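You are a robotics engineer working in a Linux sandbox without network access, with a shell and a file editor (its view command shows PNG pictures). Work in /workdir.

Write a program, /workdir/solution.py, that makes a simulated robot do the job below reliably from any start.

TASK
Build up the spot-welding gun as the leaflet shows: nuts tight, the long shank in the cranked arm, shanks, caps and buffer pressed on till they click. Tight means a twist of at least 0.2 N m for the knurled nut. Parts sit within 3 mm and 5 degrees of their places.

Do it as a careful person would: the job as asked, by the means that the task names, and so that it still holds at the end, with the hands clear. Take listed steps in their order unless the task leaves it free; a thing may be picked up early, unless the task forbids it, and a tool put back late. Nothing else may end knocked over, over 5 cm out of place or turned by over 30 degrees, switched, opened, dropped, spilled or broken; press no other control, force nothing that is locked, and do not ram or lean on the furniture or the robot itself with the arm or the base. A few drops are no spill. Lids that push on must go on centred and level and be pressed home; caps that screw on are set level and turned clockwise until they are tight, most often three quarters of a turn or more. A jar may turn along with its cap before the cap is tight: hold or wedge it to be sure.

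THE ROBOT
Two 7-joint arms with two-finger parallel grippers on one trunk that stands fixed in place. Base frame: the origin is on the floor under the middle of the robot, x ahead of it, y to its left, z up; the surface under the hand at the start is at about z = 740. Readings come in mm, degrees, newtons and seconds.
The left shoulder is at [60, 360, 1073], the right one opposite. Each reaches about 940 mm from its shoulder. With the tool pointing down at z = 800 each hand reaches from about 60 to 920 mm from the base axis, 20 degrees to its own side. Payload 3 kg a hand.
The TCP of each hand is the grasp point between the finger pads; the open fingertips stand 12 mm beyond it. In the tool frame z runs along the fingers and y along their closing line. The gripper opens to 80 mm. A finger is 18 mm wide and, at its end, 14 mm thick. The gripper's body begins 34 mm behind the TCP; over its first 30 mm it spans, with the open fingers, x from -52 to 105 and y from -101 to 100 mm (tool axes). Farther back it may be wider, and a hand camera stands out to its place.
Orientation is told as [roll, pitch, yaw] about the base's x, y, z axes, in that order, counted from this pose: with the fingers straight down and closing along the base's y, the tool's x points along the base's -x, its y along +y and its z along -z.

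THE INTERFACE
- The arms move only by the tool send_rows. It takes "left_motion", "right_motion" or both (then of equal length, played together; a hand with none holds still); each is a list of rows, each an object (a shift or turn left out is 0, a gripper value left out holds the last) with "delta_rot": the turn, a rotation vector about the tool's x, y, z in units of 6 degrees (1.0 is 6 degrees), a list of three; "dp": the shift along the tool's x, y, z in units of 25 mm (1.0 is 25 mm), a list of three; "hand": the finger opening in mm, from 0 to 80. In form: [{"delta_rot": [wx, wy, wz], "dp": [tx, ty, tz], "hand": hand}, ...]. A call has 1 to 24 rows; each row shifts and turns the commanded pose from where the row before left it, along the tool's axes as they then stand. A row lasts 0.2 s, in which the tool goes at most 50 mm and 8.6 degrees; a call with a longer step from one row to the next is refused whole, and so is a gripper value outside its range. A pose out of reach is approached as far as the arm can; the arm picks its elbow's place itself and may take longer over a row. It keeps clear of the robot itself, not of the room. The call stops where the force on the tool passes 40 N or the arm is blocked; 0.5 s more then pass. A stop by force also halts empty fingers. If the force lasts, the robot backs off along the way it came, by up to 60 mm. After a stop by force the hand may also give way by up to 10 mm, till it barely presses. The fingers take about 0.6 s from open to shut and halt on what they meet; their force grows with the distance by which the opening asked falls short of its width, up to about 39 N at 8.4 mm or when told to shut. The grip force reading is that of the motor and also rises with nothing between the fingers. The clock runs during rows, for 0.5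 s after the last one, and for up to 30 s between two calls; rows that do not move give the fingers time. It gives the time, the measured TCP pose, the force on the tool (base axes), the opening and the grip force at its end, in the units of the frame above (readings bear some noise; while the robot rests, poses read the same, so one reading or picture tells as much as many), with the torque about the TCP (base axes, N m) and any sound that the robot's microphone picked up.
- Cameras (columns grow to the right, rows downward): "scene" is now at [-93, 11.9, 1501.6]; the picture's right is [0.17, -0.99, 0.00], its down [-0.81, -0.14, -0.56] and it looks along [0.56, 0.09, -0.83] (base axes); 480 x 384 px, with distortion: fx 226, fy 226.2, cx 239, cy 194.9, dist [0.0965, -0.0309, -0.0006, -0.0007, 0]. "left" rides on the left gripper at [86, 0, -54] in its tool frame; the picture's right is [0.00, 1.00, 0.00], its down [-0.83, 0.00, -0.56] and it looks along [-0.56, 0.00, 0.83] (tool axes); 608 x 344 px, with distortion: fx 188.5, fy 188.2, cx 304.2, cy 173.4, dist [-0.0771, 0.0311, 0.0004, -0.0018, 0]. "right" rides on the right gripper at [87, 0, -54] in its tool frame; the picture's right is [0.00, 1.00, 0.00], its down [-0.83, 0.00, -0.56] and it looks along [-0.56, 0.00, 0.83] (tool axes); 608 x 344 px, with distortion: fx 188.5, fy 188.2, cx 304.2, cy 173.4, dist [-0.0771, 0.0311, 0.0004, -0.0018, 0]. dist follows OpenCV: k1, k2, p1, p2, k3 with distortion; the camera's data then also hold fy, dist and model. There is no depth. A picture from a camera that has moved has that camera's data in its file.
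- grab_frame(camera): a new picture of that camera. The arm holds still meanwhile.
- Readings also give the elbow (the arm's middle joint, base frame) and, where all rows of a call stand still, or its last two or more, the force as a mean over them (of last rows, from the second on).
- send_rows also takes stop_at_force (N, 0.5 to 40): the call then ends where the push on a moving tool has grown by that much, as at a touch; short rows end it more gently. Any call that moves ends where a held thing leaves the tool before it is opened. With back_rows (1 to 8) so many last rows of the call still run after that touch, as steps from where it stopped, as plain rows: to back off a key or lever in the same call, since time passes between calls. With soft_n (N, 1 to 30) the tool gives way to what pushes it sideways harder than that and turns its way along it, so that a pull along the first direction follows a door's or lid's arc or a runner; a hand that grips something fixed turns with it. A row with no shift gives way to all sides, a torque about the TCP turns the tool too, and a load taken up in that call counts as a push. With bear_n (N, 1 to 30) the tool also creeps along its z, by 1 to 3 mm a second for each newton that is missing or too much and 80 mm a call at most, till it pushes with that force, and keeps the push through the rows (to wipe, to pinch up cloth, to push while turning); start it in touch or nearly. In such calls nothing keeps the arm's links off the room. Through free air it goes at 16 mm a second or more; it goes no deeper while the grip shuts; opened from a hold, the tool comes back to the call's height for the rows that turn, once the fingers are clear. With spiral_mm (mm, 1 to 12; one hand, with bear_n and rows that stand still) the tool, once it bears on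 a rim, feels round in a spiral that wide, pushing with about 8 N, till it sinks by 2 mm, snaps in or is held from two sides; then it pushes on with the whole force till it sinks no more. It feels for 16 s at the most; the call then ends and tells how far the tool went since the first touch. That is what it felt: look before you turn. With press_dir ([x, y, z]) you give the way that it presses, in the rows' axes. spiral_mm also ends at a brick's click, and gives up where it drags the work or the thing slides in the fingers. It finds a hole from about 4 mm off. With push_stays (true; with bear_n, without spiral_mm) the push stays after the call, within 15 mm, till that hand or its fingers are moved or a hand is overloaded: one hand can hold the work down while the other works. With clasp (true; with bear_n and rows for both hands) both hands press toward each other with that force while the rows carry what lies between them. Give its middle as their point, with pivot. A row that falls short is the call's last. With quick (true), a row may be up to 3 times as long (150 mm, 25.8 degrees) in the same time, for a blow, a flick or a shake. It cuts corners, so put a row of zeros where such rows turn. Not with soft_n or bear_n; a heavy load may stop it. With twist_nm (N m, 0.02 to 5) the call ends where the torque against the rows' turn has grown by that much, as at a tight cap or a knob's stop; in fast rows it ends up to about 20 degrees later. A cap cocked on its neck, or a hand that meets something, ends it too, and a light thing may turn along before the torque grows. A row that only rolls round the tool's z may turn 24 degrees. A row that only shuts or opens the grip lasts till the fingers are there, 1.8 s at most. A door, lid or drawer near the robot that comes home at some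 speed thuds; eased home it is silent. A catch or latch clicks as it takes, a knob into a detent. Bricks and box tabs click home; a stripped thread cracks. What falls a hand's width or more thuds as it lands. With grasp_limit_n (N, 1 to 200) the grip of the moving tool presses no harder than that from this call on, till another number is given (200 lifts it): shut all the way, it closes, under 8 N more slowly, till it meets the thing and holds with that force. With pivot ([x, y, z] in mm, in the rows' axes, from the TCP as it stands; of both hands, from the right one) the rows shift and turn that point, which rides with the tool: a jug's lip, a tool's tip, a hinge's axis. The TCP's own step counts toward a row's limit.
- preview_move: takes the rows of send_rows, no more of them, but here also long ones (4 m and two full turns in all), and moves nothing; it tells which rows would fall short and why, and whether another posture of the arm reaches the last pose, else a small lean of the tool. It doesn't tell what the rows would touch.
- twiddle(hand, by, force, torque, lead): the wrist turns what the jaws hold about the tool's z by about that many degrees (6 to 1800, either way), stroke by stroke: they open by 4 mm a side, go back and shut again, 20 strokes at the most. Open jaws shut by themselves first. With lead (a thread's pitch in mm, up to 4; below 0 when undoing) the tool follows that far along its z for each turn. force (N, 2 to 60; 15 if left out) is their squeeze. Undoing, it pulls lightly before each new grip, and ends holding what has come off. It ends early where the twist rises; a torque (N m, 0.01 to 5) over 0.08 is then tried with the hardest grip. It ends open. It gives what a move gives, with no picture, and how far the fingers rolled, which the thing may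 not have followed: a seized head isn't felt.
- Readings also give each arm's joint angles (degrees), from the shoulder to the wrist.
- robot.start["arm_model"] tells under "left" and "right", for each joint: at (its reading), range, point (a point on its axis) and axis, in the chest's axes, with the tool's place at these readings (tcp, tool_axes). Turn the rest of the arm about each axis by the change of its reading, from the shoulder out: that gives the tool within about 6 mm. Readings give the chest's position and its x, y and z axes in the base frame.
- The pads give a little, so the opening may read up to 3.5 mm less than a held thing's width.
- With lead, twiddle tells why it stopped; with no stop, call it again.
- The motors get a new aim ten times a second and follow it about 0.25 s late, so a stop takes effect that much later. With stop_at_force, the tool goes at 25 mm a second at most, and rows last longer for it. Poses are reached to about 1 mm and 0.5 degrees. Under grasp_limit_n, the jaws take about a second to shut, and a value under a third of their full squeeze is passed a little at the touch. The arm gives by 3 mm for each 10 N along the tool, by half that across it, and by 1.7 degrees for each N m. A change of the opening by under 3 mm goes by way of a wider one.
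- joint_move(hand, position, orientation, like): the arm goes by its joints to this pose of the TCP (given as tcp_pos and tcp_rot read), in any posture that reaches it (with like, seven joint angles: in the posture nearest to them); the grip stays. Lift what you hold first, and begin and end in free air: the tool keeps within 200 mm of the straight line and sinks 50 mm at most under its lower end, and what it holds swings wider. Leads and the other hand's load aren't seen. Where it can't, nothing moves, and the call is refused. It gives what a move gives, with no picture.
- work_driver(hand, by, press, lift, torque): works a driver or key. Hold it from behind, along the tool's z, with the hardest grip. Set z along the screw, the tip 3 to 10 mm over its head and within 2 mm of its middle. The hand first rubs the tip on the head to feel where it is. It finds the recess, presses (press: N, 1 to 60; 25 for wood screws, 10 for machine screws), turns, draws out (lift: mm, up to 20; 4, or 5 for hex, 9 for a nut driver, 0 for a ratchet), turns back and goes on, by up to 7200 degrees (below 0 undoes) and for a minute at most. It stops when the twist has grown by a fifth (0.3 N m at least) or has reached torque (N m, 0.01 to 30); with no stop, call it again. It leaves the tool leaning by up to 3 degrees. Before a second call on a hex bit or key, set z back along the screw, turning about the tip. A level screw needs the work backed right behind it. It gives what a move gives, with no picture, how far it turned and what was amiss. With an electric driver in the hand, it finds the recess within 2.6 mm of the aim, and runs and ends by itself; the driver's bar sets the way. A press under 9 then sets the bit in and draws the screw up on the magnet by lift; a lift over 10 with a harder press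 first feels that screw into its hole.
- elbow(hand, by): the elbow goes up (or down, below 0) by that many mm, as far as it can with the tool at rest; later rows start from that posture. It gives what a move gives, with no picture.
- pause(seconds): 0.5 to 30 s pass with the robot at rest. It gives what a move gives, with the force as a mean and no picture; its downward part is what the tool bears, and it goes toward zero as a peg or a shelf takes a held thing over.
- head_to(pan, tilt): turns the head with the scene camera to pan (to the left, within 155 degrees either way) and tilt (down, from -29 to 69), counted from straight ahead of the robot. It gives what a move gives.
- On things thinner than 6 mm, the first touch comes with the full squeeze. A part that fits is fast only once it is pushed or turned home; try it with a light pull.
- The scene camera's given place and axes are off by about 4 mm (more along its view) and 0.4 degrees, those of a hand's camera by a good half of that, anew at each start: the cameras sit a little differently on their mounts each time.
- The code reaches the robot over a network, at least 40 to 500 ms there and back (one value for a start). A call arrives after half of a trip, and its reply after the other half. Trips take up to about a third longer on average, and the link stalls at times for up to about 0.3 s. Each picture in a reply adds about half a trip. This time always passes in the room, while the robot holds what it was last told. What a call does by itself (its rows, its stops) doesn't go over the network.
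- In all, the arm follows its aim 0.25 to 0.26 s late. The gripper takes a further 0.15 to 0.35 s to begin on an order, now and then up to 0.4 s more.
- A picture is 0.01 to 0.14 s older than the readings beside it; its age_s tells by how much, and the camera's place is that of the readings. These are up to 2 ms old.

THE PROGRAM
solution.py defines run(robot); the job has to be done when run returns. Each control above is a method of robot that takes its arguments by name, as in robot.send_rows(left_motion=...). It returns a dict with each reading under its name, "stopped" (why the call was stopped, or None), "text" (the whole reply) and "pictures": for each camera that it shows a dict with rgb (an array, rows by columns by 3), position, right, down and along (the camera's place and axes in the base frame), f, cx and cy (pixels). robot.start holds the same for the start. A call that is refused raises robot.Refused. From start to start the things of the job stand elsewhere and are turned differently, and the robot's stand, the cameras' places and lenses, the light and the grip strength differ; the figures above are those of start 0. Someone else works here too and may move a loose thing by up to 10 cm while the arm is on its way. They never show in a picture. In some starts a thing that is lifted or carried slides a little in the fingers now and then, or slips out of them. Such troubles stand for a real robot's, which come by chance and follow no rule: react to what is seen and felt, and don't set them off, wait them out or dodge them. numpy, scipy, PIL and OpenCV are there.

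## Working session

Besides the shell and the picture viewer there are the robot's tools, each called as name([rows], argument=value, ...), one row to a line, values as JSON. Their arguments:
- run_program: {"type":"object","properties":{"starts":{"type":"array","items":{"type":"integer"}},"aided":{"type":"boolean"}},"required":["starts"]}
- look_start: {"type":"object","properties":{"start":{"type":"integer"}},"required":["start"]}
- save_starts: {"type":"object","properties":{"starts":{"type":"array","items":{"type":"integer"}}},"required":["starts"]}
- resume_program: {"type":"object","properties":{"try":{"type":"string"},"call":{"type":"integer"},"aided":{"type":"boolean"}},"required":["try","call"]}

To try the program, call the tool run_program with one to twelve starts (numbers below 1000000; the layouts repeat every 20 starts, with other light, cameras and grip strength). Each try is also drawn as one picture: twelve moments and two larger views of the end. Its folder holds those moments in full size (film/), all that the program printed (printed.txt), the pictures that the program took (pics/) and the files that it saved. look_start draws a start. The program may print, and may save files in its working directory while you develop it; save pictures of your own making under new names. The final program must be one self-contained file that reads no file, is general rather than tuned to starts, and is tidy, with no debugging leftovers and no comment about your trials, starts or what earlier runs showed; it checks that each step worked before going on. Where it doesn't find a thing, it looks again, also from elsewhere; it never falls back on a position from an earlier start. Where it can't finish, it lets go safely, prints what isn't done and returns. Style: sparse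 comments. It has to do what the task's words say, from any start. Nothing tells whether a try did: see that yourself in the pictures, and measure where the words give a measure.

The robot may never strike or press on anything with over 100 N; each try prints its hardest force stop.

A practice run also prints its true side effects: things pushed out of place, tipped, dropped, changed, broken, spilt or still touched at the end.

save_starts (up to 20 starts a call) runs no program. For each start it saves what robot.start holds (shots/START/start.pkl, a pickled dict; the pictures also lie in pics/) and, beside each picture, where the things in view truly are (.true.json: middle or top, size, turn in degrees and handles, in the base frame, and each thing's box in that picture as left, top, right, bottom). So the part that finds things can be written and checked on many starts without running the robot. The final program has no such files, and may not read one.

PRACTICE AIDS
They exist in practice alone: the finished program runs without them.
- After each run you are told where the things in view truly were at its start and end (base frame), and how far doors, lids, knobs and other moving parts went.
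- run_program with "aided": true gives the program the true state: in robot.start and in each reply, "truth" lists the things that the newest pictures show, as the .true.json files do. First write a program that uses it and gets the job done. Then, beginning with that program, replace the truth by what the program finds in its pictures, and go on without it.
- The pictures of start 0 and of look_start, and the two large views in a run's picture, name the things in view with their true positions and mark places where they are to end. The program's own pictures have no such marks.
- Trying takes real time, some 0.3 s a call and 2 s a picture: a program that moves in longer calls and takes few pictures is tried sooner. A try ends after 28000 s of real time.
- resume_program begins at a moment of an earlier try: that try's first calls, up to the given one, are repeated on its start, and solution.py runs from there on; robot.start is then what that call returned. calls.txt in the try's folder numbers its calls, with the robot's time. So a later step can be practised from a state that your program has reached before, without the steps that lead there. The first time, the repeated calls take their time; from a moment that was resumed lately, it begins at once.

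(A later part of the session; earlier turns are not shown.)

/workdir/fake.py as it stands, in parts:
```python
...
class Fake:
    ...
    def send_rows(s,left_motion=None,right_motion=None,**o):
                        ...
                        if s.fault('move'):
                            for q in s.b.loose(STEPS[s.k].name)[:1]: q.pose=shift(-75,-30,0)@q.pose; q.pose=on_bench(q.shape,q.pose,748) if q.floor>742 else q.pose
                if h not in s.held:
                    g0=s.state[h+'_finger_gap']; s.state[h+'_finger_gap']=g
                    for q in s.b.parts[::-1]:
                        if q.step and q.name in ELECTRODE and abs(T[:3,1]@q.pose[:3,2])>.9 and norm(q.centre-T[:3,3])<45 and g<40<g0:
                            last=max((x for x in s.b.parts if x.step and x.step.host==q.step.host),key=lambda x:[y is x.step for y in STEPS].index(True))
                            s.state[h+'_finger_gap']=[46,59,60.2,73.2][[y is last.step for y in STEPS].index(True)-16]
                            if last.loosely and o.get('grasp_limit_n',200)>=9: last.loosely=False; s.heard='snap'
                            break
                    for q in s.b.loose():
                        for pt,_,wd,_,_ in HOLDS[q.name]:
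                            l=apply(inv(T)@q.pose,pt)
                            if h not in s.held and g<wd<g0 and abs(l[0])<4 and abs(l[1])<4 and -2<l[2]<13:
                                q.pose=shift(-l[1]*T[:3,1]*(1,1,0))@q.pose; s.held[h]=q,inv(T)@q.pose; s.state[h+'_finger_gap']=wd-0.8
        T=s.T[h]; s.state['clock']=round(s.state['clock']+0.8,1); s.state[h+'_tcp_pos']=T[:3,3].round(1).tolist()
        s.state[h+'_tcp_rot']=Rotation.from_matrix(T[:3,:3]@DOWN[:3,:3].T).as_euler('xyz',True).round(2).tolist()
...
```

```bash
cd /workdir && for s in 41 44 46 48 50; do echo == $s; python lg.py 017_start$s 16,17,18,19 | grep -E "STEP|push|pinch|reseat|fast|found \['" | cut -c1-170 | head -32; done; grep -h END runs/017*/log.txt
```

```text
== 41
STEP 16 short shank t4140.1 pic201
  push calls 12 at [-0.5 0.6 1.3] drop 0 misses  ['snap'] pitch 0
  fast ['snap']
STEP 17 long shank t4179.2 pic204
  push calls 21 at [0.5 0.5 -2.9] drop 0 misses  ['snap'] pitch 0
  pinch 3:59.1 200:71.1 ['snap']
  fast ['snap']
STEP 18 cap t4250.3 pic209
  push calls 19 at [-0.0 0.8 3.3] drop 0 misses  [] pitch 0
  pinch 3:60.6* 200:73.2 ['snap']
  fast ['snap']
STEP 19 cap t4322.5 pic213
  push calls 22 at [0.2 0.9 -1.9] drop 0 misses  [] pitch 0
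  pinch 3:74.7 6:74.3 9:74.1 12:72.9* 200:80.0 ['snap']
  fast ['snap']
== 44
STEP 16 short shank t1720.9 pic97
  push calls 14 at [-0.4 0.5 1.3] drop 0 misses  ['snap'] pitch 0
  fast ['snap']
STEP 17 long shank t1768.2 pic100
  push calls 18 at [0.5 0.8 -1.6] drop 0 misses  ['snap'] pitch 0
  pinch 3:59.4 200:71.5 ['snap']
  fast ['snap']
STEP 18 cap t1862.4 pic106
 !push calls 18 at [0.7 -0.3 4.8] drop 0 misses [0.4 0.6] ['pop', 'snap'] pitch 0
  pinch 3:60.8* 200:72.7 ['pop', 'snap', 'snap', 'pop']
 !reseat short shank 4:15.7 200:14.7 ['pop', 'snap', 'snap', 'pop', 'snap']
  fast ['pop', 'snap', 'snap', 'pop', 'snap']
STEP 19 cap t1976.8 pic110
  push calls 17 at [0.2 0.6 -2.4] drop 0 misses  [] pitch 0
  pinch 3:73.1* 200:80.0 ['snap', 'pop']
 !reseat long shank 4:15.4 200:14.4 ['snap', 'pop']
  pinch 3:73.5 6:73.5 9:73.5 12:73.6 15:73.3 18:73.3 200:79.9 ['snap', 'pop']
 !reseat long shank 4:15.5 200:14.8* ['snap', 'pop', 'pop', 'snap']
  pinch 3:74.4 6:73.5* 200:79.9 ['snap', 'pop', 'pop', 'snap', 'snap', 'pop']
 !reseat short shank 4:15.7 200:14.7 ['snap', 'pop', 'pop', 'snap', 'snap', 'pop', 'pop', 'snap']
  pinch 3:73.2 6:73.2 9:73.2 12:73.1 15:73.1 18:72.6 200:80.1 ['snap', 'pop', 'pop', 'snap', 'snap', 'pop', 'pop', 'snap']
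 !reseat long shank 4:15.6 200:14.5 ['snap', 'pop', 'pop', 'snap', 'snap', 'pop', 'pop', 'snap', 'snap']
  pinch 3:73.4 200:80.1 ['snap', 'pop', 'pop', 'snap', 'snap', 'pop', 'pop', 'snap', 'snap']
  fast ['snap', 'pop', 'pop', 'snap', 'snap', 'pop', 'pop', 'snap', 'snap']
== 46
STEP 16 short shank t1721.8 pic103
  push calls 15 at [0.0 -0.4 0.8] drop 0 misses  ['snap'] pitch 0
  fast ['snap']
STEP 17 long shank t1779.5 pic106
  push calls 18 at [0.7 0.0 -1.3] drop 0 misses  [] pitch 0
  pinch 3:59.5* 200:71.9 ['snap']
  fast ['snap']
STEP 18 cap t1857.5 pic111
  push calls 14 at [-0.1 -0.3 2.2] drop 0 misses  [] pitch 0
  pinch 3:60.2* 200:73.1 ['snap', 'pop']
 !reseat short shank 4:15.5 200:14.7 ['snap', 'pop', 'snap']
  fast ['snap', 'pop', 'snap']
STEP 19 cap t1961.1 pic115
  push calls 18 at [-0.3 1.1 -4.3] drop 0 misses  ['pop', 'snap'] pitch 0
  pinch 3:73.6* 200:80.2 ['pop', 'snap', 'snap', 'pop']
 !reseat long shank 4:15.6 200:14.5 ['pop', 'snap', 'snap', 'pop']
  pinch 3:73.9 6:73.7 9:73.3 12:73.5 15:73.4 18:73.3 200:80.0 ['pop', 'snap', 'snap', 'pop']
 !reseat long shank 4:15.2 200:15.2 ['pop', 'snap', 'snap', 'pop']
  pinch 3:73.8 6:73.3 9:73.2 12:73.3 15:73.2 18:73.3 200:79.9 ['pop', 'snap', 'snap', 'pop']
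 !reseat short shank 4:15.5 200:15.2 ['pop', 'snap', 'snap', 'pop', 'pop', 'snap']
  pinch 3:73.6 6:73.5 9:73.3 12:73.2 15:73.0 18:73.0 200:80.1 ['pop', 'snap', 'snap', 'pop', 'pop', 'snap']
 !reseat long shank 4:15.9 200:15.0 ['pop', 'snap', 'snap', 'pop', 'pop', 'snap']
  pinch 3:73.6 6:73.5 9:73.4 12:73.3 15:73.3 18:73.2 200:80.1 ['pop', 'snap', 'snap', 'pop', 'pop', 'snap']
 !review 3 last p126 forgot [] found ['cap [595.9 263.3 791.1] t82'] missing []
 !not fast ['pop', 'snap', 'snap', 'pop', 'pop', 'snap']
 !review 26 last p153 forgot [] found ['cap [596.5 261.9 788.2] t89'] missing []
 !review 3 last p157 forgot [] found ['cap [596.5 263.0 789.7] t83'] missing []
 !review 8 last p166 forgot [] found ['cap [536.1 265.7 775.8] t89'] missing []
 !review 3 last p169 forgot [] found ['cap [595.8 263.1 791.9] t89'] missing []
 !review 8 last p178 forgot [] found ['cap [538.4 265.3 775.9] t89 <T[-55.4 -0.3 9.1] t90>'] missing []
 !review 44 last p266 forgot [] found ['cap [594.9 265.5 776.5] t101'] missing []
== 48
STEP 16 short shank t2135.7 pic127
  push calls 14 at [-0.5 0.4 0.1] drop 0 misses  ['snap'] pitch 0
  fast ['snap']
STEP 17 long shank t2185.4 pic130
  push calls 25 at [0.7 1.6 -5.1] drop 0 misses  [] pitch 0
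  pinch 3:59.0* 200:71.8 ['snap']
  fast ['snap']
STEP 18 cap t2292.9 pic135
  push calls 14 at [-0.1 0.8 2.7] drop 0 misses  [] pitch 0
  pinch 3:61.3 6:60.1* 200:73.4 ['snap', 'pop']
 !reseat short shank 4:15.3 200:14.6 ['snap', 'pop', 'snap']
  fast ['snap', 'pop', 'snap']
STEP 19 cap t2413.7 pic139
 !push failed calls 23 at [0.5 2.0 -9.3] drop 0 misses  [] pitch 0
  push calls 22 at [0.1 -0.8 -5.5] drop 0 misses  [] pitch 0
 !pinch failed 3:59.7 200:79.6 []
 !review 3 last p147 forgot [] found ['cap [570.2 242.5 772.2] t0'] missing []
 !not fast []
 !review 26 last p173 forgot [] found ['cap [576.6 260.1 760.7] t0'] missing []
 !review 25 last p199 forgot [] found ['cap [580.2 264.7 760.7] t0'] missing []
 !review 26 last p226 forgot [] found ['cap [580.8 258.9 768.0] t89'] missing []
 !review 26 last p252 forgot [] found ['cap [580.7 259.0 767.9] t89'] missing []
== 50
STEP 16 short shank t2009.7 pic123
  push calls 13 at [-0.6 0.3 2.8] drop 0 misses  [] pitch 0
  pinch 3:46.1* 200:58.3 ['snap']
  fast ['snap']
STEP 17 long shank t2076.5 pic127
  push calls 24 at [0.5 0.9 -2.2] drop 0 misses  [] pitch 0
  pinch 3:59.1* 200:71.9 ['snap']
  fast ['snap']
STEP 18 cap t2167.5 pic132
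  push calls 11 at [-0.0 0.1 3.5] drop 0 misses  [] pitch 0
  pinch 3:61.4 6:61.4 9:61.3 12:59.9* 200:73.3 ['snap', 'pop']
 !reseat short shank 4:15.8 200:15.3 ['snap', 'pop', 'snap']
  fast ['snap', 'pop', 'snap']
STEP 19 cap t2275.8 pic136
 !push failed calls 22 at [1.6 1.0 -9.0] drop 0 misses  ['pop'] pitch 8
 !push failed calls 21 at [-3.4 0.1 -9.2] drop 0 misses  ['pop'] pitch 8
 !review 3 last p144 forgot [] found ['cap [450.5 225.9 748.5] t91'] missing []
  push calls 11 at [0.4 -0.0 4.1] drop 0 misses  ['pop'] pitch 32
 !pinch failed 3:28.9 200:79.5 ['pop']
 !review 26 last p174 forgot [] found ['cap [637.8 407.2 748.1] t89'] missing []
 !not fast ['pop']
 !review 25 last p200 forgot [] found ['cap [675.8 390.9 786.8] t84'] missing []
 !review 26 last p227 forgot [] found ['cap [675.2 391.2 787.7] t89'] missing []
 !review 26 last p254 forgot [] found ['cap [673.8 391.1 786.7] t86'] missing []
 !review 26 last p281 forgot [] found ['cap [675.3 396.2 787.1] t0'] missing []
 !review 26 last p308 forgot [] found ['cap [673.8 391.2 786.9] t80'] missing []
 !review 26 last p335 forgot [] found ['cap [632.9 398.6 750.6] t75'] missing []
 !review 26 last p362 forgot [] found ['cap [623.1 401.8 748.1] t89'] missing []
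 !review 26 last p389 forgot [] found ['cap [572.1 306.9 767.9] t89'] missing []
 !review 3 last p393 forgot [] found ['cap [601.3 410.6 748.0] t89'] missing []
 !review 26 last p420 forgot [] found ['cap [611.9 412.2 748.2] t89'] missing []
 !review 3 last p425 forgot [] found ['cap [442.5 226.3 750.0] t79'] missing []
END calls 1577 pics 174 sim 2522.5 real 4195 cpu 291 MB 265
END calls 2897 pics 221 sim 4470.3 real 7152 cpu 317 MB 267
END calls 1384 pics 189 sim 2536.5 real 3862 cpu 349 MB 322
END calls 616 pics 139 sim 1112.0 real 1902 cpu 181 MB 320
END calls 1391 pics 122 sim 2413.0 real 4074 cpu 128 MB 269
END calls 597 pics 153 sim 1141.0 real 1958 cpu 252 MB 326
END calls 1751 pics 266 sim 3172.7 real 5291 cpu 369 MB 322
END calls 1242 pics 159 sim 2213.0 real 3361 cpu 264 MB 265
END calls 1732 pics 252 sim 3243.0 real 5130 cpu 403 MB 270
END calls 1147 pics 177 sim 2168.7 real 3312 cpu 450 MB 266
END calls 2466 pics 439 sim 4392.2 real 6811 cpu 676 MB 265
END calls 1598 pics 250 sim 3119.2 real 4920 cpu 325 MB 322
```

```bash
cd /workdir && python lg.py 017_start51 19 v | sed -E 's/ r\[[^]]*\]//; s/ q\[[^]]*\]//; s/grasp_limit_n/gl/' | cut -c1-190 | sed -n '14,75p'
```

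```text
    [1212] l 23  t2279.8 [466.5 314.0 806.9] F[0.3 -0.5 -0.4] M[-0.02 -0.02 0.06] gap 14.8 gf 40.6 
    [1213] pic 134 left
  register p134 host [0.4 0.0 35.0] 0.0  <T[2.5 0.6 0.1] t0 y-1>
  hold p134 True [0.0 0.0 0.0] [0.0 0.0 0.0] 
    [1214] l 1  t2281.6 [465.2 313.4 804.1] F[-0.2 -0.2 0.5] M[0.0 -0.01 0.01] gap 14.8 gf 40.9 
    [1215] l 6 {'stop_at_force': 5} t2283.6 [465.4 313.2 793.0] F[0.0 -0.3 -0.5] M[0.04 0.0 0.03] gap 14.8 gf 40.8 
    [1216] l 3  t2285.1 [465.4 313.2 793.0] F[0.4 -0.6 -0.4] M[0.01 0.01 -0.01] gap 14.8 gf 41.0 
    [1217] l 3  t2286.5 [471.3 313.4 792.7] F[-1.1 -0.3 -0.1] M[0.01 0.02 0.0] gap 14.8 gf 41.1 
    [1218] l 3  t2287.9 [472.2 313.4 792.5] F[-0.4 0.0 -0.8] M[-0.01 -0.01 0.04] gap 14.8 gf 40.3 
    [1219] l 3  t2289.4 [473.4 313.7 792.6] F[0.9 -0.4 -1.2] M[0.0 0.01 0.0] gap 14.8 gf 40.9 
    [1220] l 3  t2290.8 [474.7 313.7 792.4] F[0.7 -0.5 -0.5] M[0.02 -0.04 0.0] gap 14.8 gf 40.9 
    [1221] l 3  t2292.2 [475.7 313.7 792.3] F[-0.5 0.5 -0.1] M[0.01 -0.04 -0.01] gap 14.8 gf 40.8 
    [1222] l 3  t2293.7 [477.4 313.4 793.2] F[-0.1 0.5 -1.0] M[0.02 0.0 -0.03] gap 14.8 gf 40.8 
    [1223] l 3  t2295.1 [478.9 313.6 793.0] F[0.0 0.1 -0.8] M[0.01 0.0 0.0] gap 14.8 gf 40.8 
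    [1224] l 3  t2296.5 [479.7 313.7 792.9] F[0.1 -0.9 -0.7] M[0.01 0.0 0.0] gap 14.8 gf 40.9 
    [1225] l 3  t2298.0 [480.2 313.7 792.8] F[-0.8 1.0 0.9] M[0.04 0.0 0.03] gap 14.8 gf 40.5 
    [1226] l 3  t2299.4 [480.9 313.8 792.6] F[-2.5 3.0 0.2] M[0.06 0.03 0.06] gap 14.8 gf 40.8 
    [1227] l 3  t2300.8 [481.6 314.4 792.4] F[-0.7 2.1 0.5] M[0.0 -0.01 0.02] gap 14.8 gf 41.0 
    [1228] l 3  t2302.3 [483.1 314.5 792.6] F[-0.4 4.0 0.2] M[0.01 0.01 0.04] gap 14.8 gf 40.9 
    [1229] l 3  t2303.7 [484.5 314.8 792.7] F[0.3 1.7 -0.2] M[0.05 0.03 -0.01] gap 14.8 gf 41.3 
    [1230] l 3  t2305.2 [485.6 314.9 793.4] F[-0.3 0.7 -1.4] M[0.01 0.02 0.01] gap 14.8 gf 40.9 
    [1231] l 3  t2306.6 [485.6 314.9 793.4] F[-0.1 1.3 -1.3] M[-0.03 -0.01 0.0] gap 14.8 gf 41.2 
    [1232] l 3  t2308.0 [486.3 315.2 793.2] F[-1.2 -0.7 -1.0] M[0.0 -0.04 -0.02] gap 14.8 gf 41.2 
    [1233] l 3  t2309.5 [486.6 314.8 792.9] F[-3.4 1.5 0.4] M[0.0 0.03 -0.07] gap 14.8 gf 40.9 
    [1234] l 3  t2310.9 [486.8 315.0 792.7] F[-2.7 0.1 -0.6] M[0.0 0.01 -0.01] gap 14.8 gf 40.2 
    [1235] l 3  t2312.3 [486.9 314.9 792.7] F[-1.9 0.1 0.7] M[0.0 0.01 -0.03] gap 14.8 gf 41.3 
    [1236] l 3  t2313.8 [486.8 315.0 793.2] F[-0.6 0.0 -0.5] M[-0.02 0.02 -0.03] gap 14.8 gf 41.0 
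  push calls 21 at [0.4 1.5 -5.1] drop 0 misses  [] pitch 0
    [1237] l 2  t2315.7 [486.8 314.9 793.2] F[-0.1 0.4 0.7] M[0.01 0.0 0.01] gap 22.9 gf 0.0 
    [1238] l 3  t2317.2 [486.8 315.2 829.0] F[-0.7 -0.3 0.0] M[-0.02 0.0 0.01] gap 22.9 gf 0.1 
    [1239] l 1  t2318.3 [486.2 315.3 839.8] F[0.3 0.4 0.3] M[-0.04 0.01 0.0] gap 22.9 gf 0.1 
    [1240] l 14  t2322.0 [507.8 311.4 825.5] F[0.3 1.1 0.8] M[0.0 -0.02 0.0] gap 80.0 gf 0.1 
    [1241] pic 135 left
  register p135 host [0.0 0.2 35.0] -1.7  <T[-0.3 1.1 0.1] t0 y-0>
    [1242] l 5 {'stop_at_force': 6} t2324.5 [514.0 312.4 810.5] F[0.1 0.3 -1.1] M[-0.01 0.0 0.03] gap 80.0 gf 0.0 
    [1243] l 1  t2325.5 [513.0 311.9 810.5] F[-0.1 -0.8 -0.1] M[0.02 0.0 0.02] gap 80.0 gf 0.0 
    [1244] l 1  t2326.6 [513.6 313.2 810.4] F[1.0 -0.2 0.1] M[-0.01 0.02 0.03] gap 80.0 gf 0.0 
    [1245] l 1  t2327.6 [513.6 311.9 810.9] F[0.2 0.3 0.5] M[-0.02 0.01 0.04] gap 80.0 gf 0.1 
    [1246] l 8 {'stop_at_force': 5} t2330.1 [512.9 313.0 790.7] F[0.6 -0.6 0.3] M[-0.04 0.01 0.03] gap 80.0 gf 0.1 
    [1247] l 3  t2331.5 [512.9 313.2 790.7] F[0.7 0.0 -0.4] M[0.0 0.0 0.01] gap 80.0 gf 0.1 
    [1248] l 5 {'gl': 3} t2338.2 [512.1 313.3 790.3] F[-2.6 0.9 -0.2] M[-0.02 0.08 -0.02] gap 74.4 gf 4.8 
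    [1249] l 5 {'gl': 6} t2340.0 [512.1 313.3 790.3] F[-1.8 -0.3 -0.8] M[0.03 0.07 -0.02] gap 74.4 gf 5.3 
    [1250] l 5 {'gl': 9} t2341.9 [512.5 313.4 790.4] F[0.7 0.3 -0.3] M[-0.02 0.03 0.02] gap 73.2 gf 6.8 {'heard': 'snap pop'}
    [1251] l 3  t2343.3 [512.1 313.5 790.3] F[2.1 0.7 -0.8] M[0.0 0.02 0.02] gap 73.2 gf 6.6 
    [1252] l 3  t2344.7 [511.5 313.5 790.1] F[4.4 1.2 -0.9] M[-0.01 -0.01 0.15] gap 73.2 gf 6.8 
    [1253] l 5 {'gl': 200} t2347.2 [511.3 313.5 790.1] F[-0.2 0.5 0.1] M[0.01 0.03 0.01] gap 79.9 gf 0.0 
    [1254] l 3  t2348.7 [510.3 313.4 825.5] F[1.1 1.1 -0.2] M[0.05 -0.02 -0.01] gap 79.9 gf 0.2 
  pinch 3:74.4 6:74.4 9:73.2* 200:79.9 ['snap', 'pop']
    [1255] l 1  t2349.8 [510.4 313.5 840.0] F[-0.2 0.2 -0.9] M[0.0 -0.06 0.0] gap 79.9 gf 0.0 
    [1256] l 14  t2353.5 [501.9 313.7 824.0] F[0.0 -0.6 0.3] M[0.04 -0.03 0.01] gap 28.0 gf 0.0 
    [1257] l 4 {'stop_at_force': 6} t2355.1 [501.5 314.2 810.4] F[-0.9 0.0 -0.8] M[-0.03 -0.03 -0.02] gap 28.0 gf 0.0 
    [1258] l 1  t2356.2 [501.5 313.0 811.5] F[-1.1 0.5 -0.9] M[0.04 0.0 -0.01] gap 28.0 gf 0.1 
    [1259] l 1  t2357.2 [502.5 314.5 811.0] F[-0.1 -0.2 -0.5] M[-0.01 0.04 -0.01] gap 28.0 gf 0.1 
    [1260] l 1  t2358.2 [501.7 313.3 810.9] F[-0.2 -0.7 0.5] M[0.05 -0.03 0.0] gap 28.0 gf 0.0 
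    [1261] l 1  t2359.3 [502.1 313.7 810.9] F[0.7 -0.8 0.1] M[0.0 -0.02 0.0] gap 28.0 gf 0.0 
    [1262] l 8 {'stop_at_force': 5} t2361.7 [502.2 314.5 792.5] F[1.0 -0.3 0.0] M[0.01 -0.02 -0.02] gap 28.0 gf 0.0 
    [1263] l 3  t2363.2 [502.3 314.5 792.6] F[-0.4 0.0 1.0] M[0.0 -0.01 0.01] gap 28.0 gf 0.1 
    [1264] l 5 {'gl': 4} t2366.6 [502.3 314.8 792.7] F[0.2 -0.3 -0.5] M[-0.02 0.03 -0.04] gap 15.6 gf 5.0 
    [1265] l 3  t2368.0 [502.3 314.8 792.7] F[0.3 -0.5 0.5] M[-0.02 0.02 -0.02] gap 15.6 gf 5.2 
    [1266] l 5 {'gl': 200} t2369.9 [502.3 314.8 792.7] F[0.2 0.0 -0.8] M[-0.01 -0.01 0.0] gap 14.5 gf 40.9 {'heard': 'pop'}
    [1267] l 3  t2371.3 [501.4 314.5 792.5] F[0.7 0.0 1.6] M[0.02 -0.05 -0.03] gap 14.4 gf 40.9 
    [1268] l 3  t2372.8 [499.5 314.3 792.3] F[-1.7 0.0 0.2] M[0.0 -0.02 0.0] gap 14.4 gf 40.9 
```

```bash
cd /workdir && wc -l src/*.py && cat src/p_fit.py
```

```text
   262 src/a_geom.py
   114 src/b_model.py
   181 src/c_view.py
   224 src/d_arm.py
   502 src/e_plan.py
    42 src/f_move.py
   107 src/g_find.py
   256 src/h_parts.py
    54 src/k_steps.py
   162 src/m_job.py
   152 src/n_hands.py
   430 src/p_fit.py
  2486 total


# ---------------------------------------------------------------- fitting the parts

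PITCH = 1.25
THREAD = 7.6
RUN_IN = 9
PINCH_FORCES = (3, 6, 9, 12, 15, 18)


def bring(station, arm, step):
    """Carries the held part to just before its seat. Gives its pose when seated and how far over that to let go."""
    grip, bench = arm.load, station.bench
    for _ in range(3):
        target = bench.seat(step)
        _, pose, drop = best_way_in(grip, grip.held, target, bench.obstacles(target[:3, 3], 330, grip.part))
        if pose is None:
            break
        spin, entry = inv(target) @ pose, shift(0, 0, step.gates[0] + RUN_IN)
        planned = pose @ entry @ inv(grip.held)
        aside = 14 * planned[:3, 0] * (1, 1, 0) * (step.fixing == 'screw')
        if not station.travel(arm, shift(aside + 15 * Z) @ planned):
            break
        view = arm.look()
        grip.part.pose = view.tool @ grip.held
        station.register(view, step.host, step.name in ELECTRODE)
        if not check_hold(station, view, grip):
            arm.mishaps.append(pose @ inv(grip.held))
            break
        pose = bench.seat(step) @ spin
        before = pose @ entry @ inv(grip.held)
        if norm(rotvec(inv(planned) @ before)) < 4:
            arm.line(shift(aside + 12 * Z) @ before)
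            if arm.feel(-12 * Z) > 2 or aside.any() and arm.feel(-aside, pace=5) > 2:
                break
            arm.settle(before, 0.7, grip.held[:3, 3], pose[:3, 2])
            return pose, drop
    return None, 0


def next_spot(centre, misses):
    """The likeliest place of a hole that was expected at the centre."""
    spots = centre + level_grid(-3.5, 3.5, -3.5, 3.5, 0, 0.5)[..., :2].reshape(-1, 2)
    odds = np.exp(-0.5 * (norm(spots - centre) / 1.6) ** 2)
    for miss in misses:
        odds *= 1 - 0.9 * np.exp(-(norm(spots - miss) / 1.1) ** 4)
    return spots[odds.argmax()]


def push_on(arm, step, pose, drop, firmness):
    """Slides the held part onto its seat in short steps. It gives way sideways, and tries other spots where it sticks."""
    axes, held, heard = pose[:3, :3], arm.load.held, len(arm.sounds)
    home = THREAD if step.fixing == 'screw' else drop
    # A long part tips in the fingers when it is forced.
    gentle = firmness * np.clip(170 / SHAPES[step.name].radius, 1.7, 5)
    # The cranked arm swings away from a push on its socket.
    leeway = 9 if step.name in ELECTRODE else 6
    gates, misses, pressed, landed = [home, *step.gates], [], 0, 0
    centre = spot = np.zeros(2)
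    arm.tare()
    for _ in range(160):
        place, force = (inv(pose) @ arm.pose @ held)[:3, 3], (arm.force - arm.rest) @ axes
        height, push, clicked = place[2], force[2], 'snap' in arm.sounds[heard:]
        ahead = min([max(height - gate - 3, 0) for gate in gates if height > gate - 3] + [6])
        pressed = pressed + push / (10 if ahead else gentle) if push > (10 if ahead else gentle) else 0
        if arm.lost_load or clicked or height < (home + 0.7 if drop else home - leeway) or len(misses) > 11:
            break
        if misses and height < gates[-1] - 4:
            centre, misses = spot, []
        if height < step.gates[-1] - 3:
            if step.name in ELECTRODE:
                landed = landed + push / 3 if push > 2.4 + 0.3 * norm(force[:2]) else 0
            if landed > 1.7 or push > (3.5 if height < home + 2.5 and step.fixing != 'click' else 11):
                break
        elif pressed > 2:
            misses.append(place[:2])
            gates.append(height)
            spot = next_spot(centre, misses)
            arm.inch(axes @ (0, 0, 2.5 + push / 3.3), axes @ (*np.clip(spot - place[:2], -1.8, 1.8), 0))
            continue
        if norm(force[:2]) > 1.6:
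            spot = place[:2] + 0.18 * force[:2]
        pace = 0 if landed else 0.9 if push > gentle or step.name in ELECTRODE and height < 4 else max(ahead, 1.3)
        arm.inch(axes @ (*np.clip(0.55 * (spot - place[:2]), -1.5, 1.5), -pace))
    if arm.lost_load or not (clicked or home - leeway < height < min(home + leeway - 1.5, step.gates[-1] - 3)):
        return False
    arm.ease(2 if step.fixing == 'click' else 4)
    return True


def lies_true(station, arm, pose):
    """Looks, before a long part is let go, whether it has tipped, and centres the cranked arm on its post."""
    grip = arm.load
    part = grip.part
    for _ in range(2):
        if part.name not in HEAVY or not check_hold(station, arm.look(), grip):
            break
        off = inv(pose) @ part.pose
        if off[2, 3] > 4 or angle_between(off[:3, 2], Z) > 5:
            return False
        if part.name != 'cranked arm' or norm(off[:2, 3]) < 1 and abs(heading(off[:3, 0])) < 1.5:
            break
        arm.nudge(2.5 * Z)
        arm.settle(pose @ inv(at(*off[:2, 3], 0, heading(off[:3, 0]))) @ inv(pose) @ arm.pose, 0.6, grip.held[:3, 3])
        arm.tare()
        arm.press(-5 * Z, 3)
    return True


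def best_hand(station, tools, width, slack, without=None):
    """The arm, pose and opening that suit best of the given (cost, pose) pairs."""
    around = station.bench.obstacles(tools[0][1][:3, 3], 300, without)
    options = []
    for cost, tool in tools:
        room, opening = room_cost(around, BENCH_LEVEL, tool, width, slack)
        options += [(cost + room + effort(arm, tool) + arm.awkwardness(tool) + arm.parked, arm, tool, opening) for arm in station.arms]
    return (cheapest(options) + [(np.inf, None, None, None)])[0][1:]


def press_down(station, part, force):
    """Presses on the top of an upright part with a shut fingertip."""
    top = apply(part.pose, (0, 0, part.shape.points[:, 2].max()))
    tools = [(0, tool_pose(top + 8 * Z, yaw) @ shift(0, -7, -12)) for yaw in range(0, 360, 30)]
    arm, tool, _ = best_hand(station, tools, 0, (0,))
    if arm and station.travel(arm, shift(0, 0, 30) @ tool, 0):
        if come_down(arm, tool):
            arm.tare()
            arm.press(-16 * Z, force)
        arm.nudge(30 * Z)


def pinch(station, part, step):
    """Squeezes a shank or cap home against the back of its socket, so that the gun's arm bears no load, and leaves that
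    arm in its middle place. Tells whether the part was there."""
    bench, host = station.bench, station.bench.fitted(step.host)
    back = (inv(step.seat) @ SOCKETS[step.host])[2, 3] - 8.7
    width = part.shape.points[:, 2].max() - back - 0.7
    opening = min(width + 13, 80)

    def tools():
        seat = bench.seat(step)
        middle = apply(seat, (0, 0, back + width / 2 + 0.5))
        return [((pitch / 28) ** 2, tool_pose(middle, heading(seat[:3, 2]) + side, pitch) @ shift(0, 0, -6))
                for side in (90, -90) for pitch in PITCHES[:7]]

    arm, tool, _ = best_hand(station, tools(), opening, (0,), part)
    if arm is None or not station.travel(arm, shift(0, 0, 35) @ tool, opening):
        return False
    station.register(arm.look(), step.host)
    tool = min((T for _, T in tools()), key=lambda T: apart(T, tool))
    there = come_down(arm, tool, 20)
    if there:
        arm.tare()
        heard = len(arm.sounds)
        for force in PINCH_FORCES:
            arm.squeeze(force)
            there = arm.gap > width - 4
            if not there or station.clicks > 0 or 'snap' in arm.sounds[heard:]:
                break
        if there and step.host == 'cranked arm':
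            middle = bench.seat(MOUNTING[step.host])
            arm.press(((middle - host.pose) @ step.seat)[:3, 3] @ tool[:3, 1] * tool[:3, 1], 3)
            bench.move_host(host, middle)
        arm.squeeze(FULL_GRIP, opening)
    arm.nudge(35 * Z)
    return there


def reseat(station, shank):
    """Draws a shank a little way out, unless it is fast, and pushes it in again till it clicks."""
    axis, point = shank.pose[:3, 2], apply(shank.pose, (0, 0, HOLDS[shank.name][0][0][2] + 1))
    tools = [((pitch / 28) ** 2, tool_pose(point, heading(axis) + half, pitch) @ shift(0, 0, -8)) for half in (0, 180) for pitch in PITCHES[:7]]
    arm, tool, opening = best_hand(station, tools, 16, (12,), shank)
    if arm and station.travel(arm, shift(0, 0, 30) @ tool, opening):
        if come_down(arm, tool):
            clicks = station.clicks
            arm.tare()
            arm.squeeze(4)
            arm.ease(1.5)
            arm.squeeze(FULL_GRIP)
            fast = station.clicks > clicks or arm.press(4.5 * axis, 3.5)
            if not fast or station.clicks < clicks:
                arm.press(-14 * axis, 7)
            arm.ease()
            arm.grip(opening)
        arm.nudge(30 * Z)


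def click_home(station, part, step):
    """Presses till this step has brought one more click than pops; a cap may knock its shank loose."""
    if step.name not in ELECTRODE:
        for _ in range(3):
            if station.clicks < 1:
                press_down(station, part, 14)
        return station.clicks > 0
    shanks = sorted((p for p in station.bench.parts if 'shank' in p.name and (p.step or p is part)),
                    key=lambda p: norm(p.centre - part.centre))
    for attempt in range(5):
        if attempt:
            reseat(station, shanks[-1 if attempt == 3 and 'pop' in station.sounds else 0])
        if (station.clicks < 1 or step.host == 'cranked arm') and not pinch(station, part, step):
            return False
        if station.clicks > 0:
            return True
    return False


def swing_crank(station):
    """Brings the link hole over the cylinder's eye, by shutting the fingers on the arm's end where that belongs."""
    bench = station.bench
    crank, eye = bench.fitted('cranked arm'), apply(bench.gun, (*LINK, 0))
    for attempt in range(4):
        for view in station.look_round(apply(crank.pose, (-70, 35, 20)), 170, (40 * attempt,)):
            station.register(view, crank.name)
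        pivot = crank.pose[:3, 3]
        angle = wrap(heading(eye - pivot) - heading(apply(crank.pose, (*LINK, 0)) - pivot))
        if abs(angle) < 0.9:
            return
        goal = turned_about(crank.pose, pivot, Z, np.clip(angle, -6, 6))
        tools = [(0, tool_pose(apply(goal, (-174.2, 36, 18)), heading(goal[:3, 0]) + yaw)) for yaw in (0, 180)]
        arm, tool, opening = best_hand(station, tools, 24, (12 + 6.2 * min(abs(angle), 6),))
        if arm and station.travel(arm, shift(0, 0, 30) @ tool, opening):
            if come_down(arm, tool):
                arm.send([arm.aim] * 4, 21)
                arm.grip(34)
                bench.move_host(crank, goal)
            arm.nudge(30 * Z)


def inspect(station, views, part, step, seat):
    """Checks that the part is on its seat; if not, it counts as loose again."""
    quality, pose = height_seen(views, part.shape, seat, step.gates[0])
    if gone_by(part, pose) > 2.5 or quality < 0.35:
        more = station.look_round(apply(seat, part.shape.centre), 130, (60, -60))
        views += [view.expect(station.bench.things(part)) for view in more]
        quality, pose = height_seen(views, part.shape, seat, step.gates[0])
    if quality < 0.25:
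        station.find_again(part)
    elif gone_by(part, pose) < 2.8:
        return True
    part.pose = pose
    return False


def widest_sweep(arm, around, top):
    """The tool's place for turning a nut with this top, and the yaws between which the open fingers have room."""
    yaws = arm.polar(shift(top))[1] - 45 * arm.side + np.arange(-140, 141, 5)
    best = None, [0]
    for bite in (9, 6.5, 4.5, 3.5):
        place = top + (12 - bite) * Z
        free = [around.clearance(hand_bulk(34), tool_pose(place, yaw)) > 1.3 and arm.strain(tool_pose(place, yaw)) < 1 for yaw in yaws]
        sweep = max(([yaws[i] for i in group] for ok, group in itertools.groupby(range(len(yaws)), free.__getitem__) if ok),
                    key=len, default=[])
        if len(sweep) > 1.5 * len(best[1]):
            best = place, sweep
    return best[0], best[1][-1], best[1][0]


def roll_to(arm, yaw, pace=23, **options):
    start, angle = arm.aim, arm.polar(arm.aim)[2] - yaw
    count = int(abs(angle) / pace) + 1
    return arm.send([start @ turn(Z, angle * (i + 1) / count) for i in range(count)], **options)


def tighten(station, nut, step):
    """Runs the nut down its stud stroke by stroke, and pulls it up with the full grip. Gives the arm that did it."""
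    bench = station.bench

    def top(turned):
        return apply(bench.seat(step), (0, 0, 14.6 + max(THREAD - turned / 360 * PITCH, 0)))

    around = bench.obstacles(top(0), 300, nut)
    arm = min(station.arms, key=lambda a: effort(a, tool_pose(top(2000), a.polar(shift(top(0)))[1])) + a.parked / 2)
    turned, twist_wanted = 360 / PITCH * np.clip(THREAD - (nut.pose - bench.seat(step))[2, 3], 0, THREAD), 0.28
    there = stiff = tight = False
    for _ in range(40):
        place, start, end = widest_sweep(arm, around, top(turned + 280))
        if place is None:
            break
        if not there or not end - 3 < arm.polar(arm.aim)[2] < start + 3:
            if not station.travel(arm, tool_pose(place + 22 * Z, start), 34):
                break
            if step.host != 'gun':
                station.register(arm.look(), step.host)
            place[:2], there = top(0)[:2], True
            arm.feel(place + Z - arm.aim[:3, 3])
            arm.settle(tool_pose(place + Z, start), 0.6)
        else:
            roll_to(arm, start)
            arm.line(tool_pose(place + Z, start))
        arm.send([arm.aim, shift(-Z) @ arm.aim], 0 if stiff else 19)
        if abs(arm.gap - 24.3) > 2.7:
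            break
        if stiff:
            tight, stiff = not roll_to(arm, max(end, start - 46), 2, twist_nm=twist_wanted), False
            twist_wanted = max(twist_wanted - 0.035, 0.21)
        else:
            stiff = not roll_to(arm, end, twist_nm=0.15)
            twist_wanted = twist_wanted if stiff else 0.28
        turned += start - arm.polar(arm.pose)[2]
        arm.send([arm.aim], 34)
        if tight:
            break
    arm.grip(34)
    arm.nudge(35 * Z)
    return arm if tight else None


def make_fast(station, arm, part, step):
    """Tightens or presses a part that is on its seat, and checks it."""
    if step.fixing == 'click':
        part.pose = station.bench.seat(step)
        fast = click_home(station, part, step)
    elif step.fixing == 'screw':
        fast = arm = tighten(station, part, step)
    if step.fixing and not fast:
        station.find_again(part)
        return False
    part.pose = station.bench.seat(step)
    if step.fixing == 'click' or inspect(station, [station.glance(arm, part)] if arm else [], part, step, part.pose):
        part.step = step
    return part.step is step


def fit_part(station, arm, step):
    grip = arm.load
    for firmness in (1, 2):
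        pose, drop = bring(station, arm, step)
        if pose is None:
            break
        if not push_on(arm, step, pose, drop, firmness) or not lies_true(station, arm, pose):
            arm.mishaps.append(pose @ inv(grip.held))
            if arm.lost_load:
                break
            way_out = max(step.gates[0] + RUN_IN - (inv(pose) @ arm.pose @ grip.held)[2, 3], 1)
            if arm.feel(way_out * pose[:3, 2], 14) < RUN_IN:
                continue
        let_go(arm)
        return make_fast(station, arm, grip.part, step)
    if still_held(station, arm):
        set_down(station, arm, station.bench.seat(step))
    return False


def on_seat(part, step, seat):
    """Whether a loose part has come to lie on its seat, or so near that it only has to be made fast."""
    *aside, height = apply(inv(seat), part.centre) - part.shape.centre
    slack = {None: 2.8, 'screw': THREAD + 3, 'click': step.gates[0] - 2}[step.fixing]
    facing = (inv(seat) @ part.pose).diagonal()
    return np.hypot(*aside) < 3 and -3 < height < slack and facing[2] > 0.99 and (part.name in ROUND or abs(facing[0]) > 0.997)


def clear_ground(station, step):
    """Moves away the loose parts that would come to lie under the part of this step."""
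    bench = station.bench
    coming, target = [(SHAPES[step.name], bench.seat(step))], bench.gun @ shift(0, 0, 100)
    for _ in range(5):
        under = [part for part in bench.loose() if part.name != step.name and bench.headroom(part, coming) < 4]
        _, grip = least((np.inf, None), *(plan_relay(bench, station.arms, p, grips(bench, station.arms, p), target) for p in under))
        if grip is None:
            break
        if take(station, grip):
            set_down(station, grip.arm, target)


def build(station, step):
    bench, stuck = station.bench, 0
    bench.step = step
    station.sounds.clear()
    if step.name in HEAVY:
        clear_ground(station, step)
    for attempt in range(16):
        if step.name in ('small bush', 'pin', 'long shank'):
            swing_crank(station)
        if not bench.loose(step.name):
            station.search(step.name, bench.tray[:3, 3])
        target, parts = bench.seat(step), bench.loose(step.name)
        if not parts:
            raise Unfinished(f'the {step.name} is nowhere to be seen')
        there = [part for part in parts if on_seat(part, step, target)]
        if there and attempt % 4 < 3:
            if make_fast(station, None, there[0], step):
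                return
            continue
        cost, action = choose(bench, station.arms, [part for part in parts if part.strayed], target)
        if cost == np.inf:
            cost, action = choose(bench, station.arms, [part for part in parts if not part.strayed], target)
        if cost == np.inf:
            stuck += 1
            if stuck > 2:
                raise Unfinished(f'the hands cannot get at the {step.name}')
            station.find_again(parts[0])
        elif action[0] == 'drag':
            drag(station, *action[1:])
        elif take(station, action[1]):
            if action[0] == 'relay':
                set_down(station, action[1].arm, target)
            elif fit_part(station, action[1].arm, step):
                return
    raise Unfinished(f'the {step.name} would not go on')


def check_pin(station):
    """Work on the cranked arm can lift the link pin; if so, it is pressed down again."""
    pin = station.bench.fitted('pin')
    for _ in range(2):
        views = [view.expect(station.bench.things(pin)) for view in station.look_round(pin.centre, 130, (0, 60))]
        seat = station.bench.seat(pin.step)
        pin.pose = height_seen(views, pin.shape, seat, 12)[1]
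        if (pin.pose - seat)[2, 3] > 1.5:
            press_down(station, pin, 8)
        else:
            break


def run(robot):
    station, to_do = Station(robot), list(STEPS)
    try:
        station.survey()
        while to_do:
            build(station, to_do[0])
            to_do.pop(0)
        check_pin(station)
    except (Unfinished, robot.Refused) as trouble:
        print(f'Stopped: {trouble}. Not fitted: {", ".join(step.name for step in to_do)}.')
    for arm in station.arms:
        if arm.load:
            arm.feel((BENCH_LEVEL - arm.pose[2, 3]) * Z, 3)
            let_go(arm)
        station.park(arm)
```

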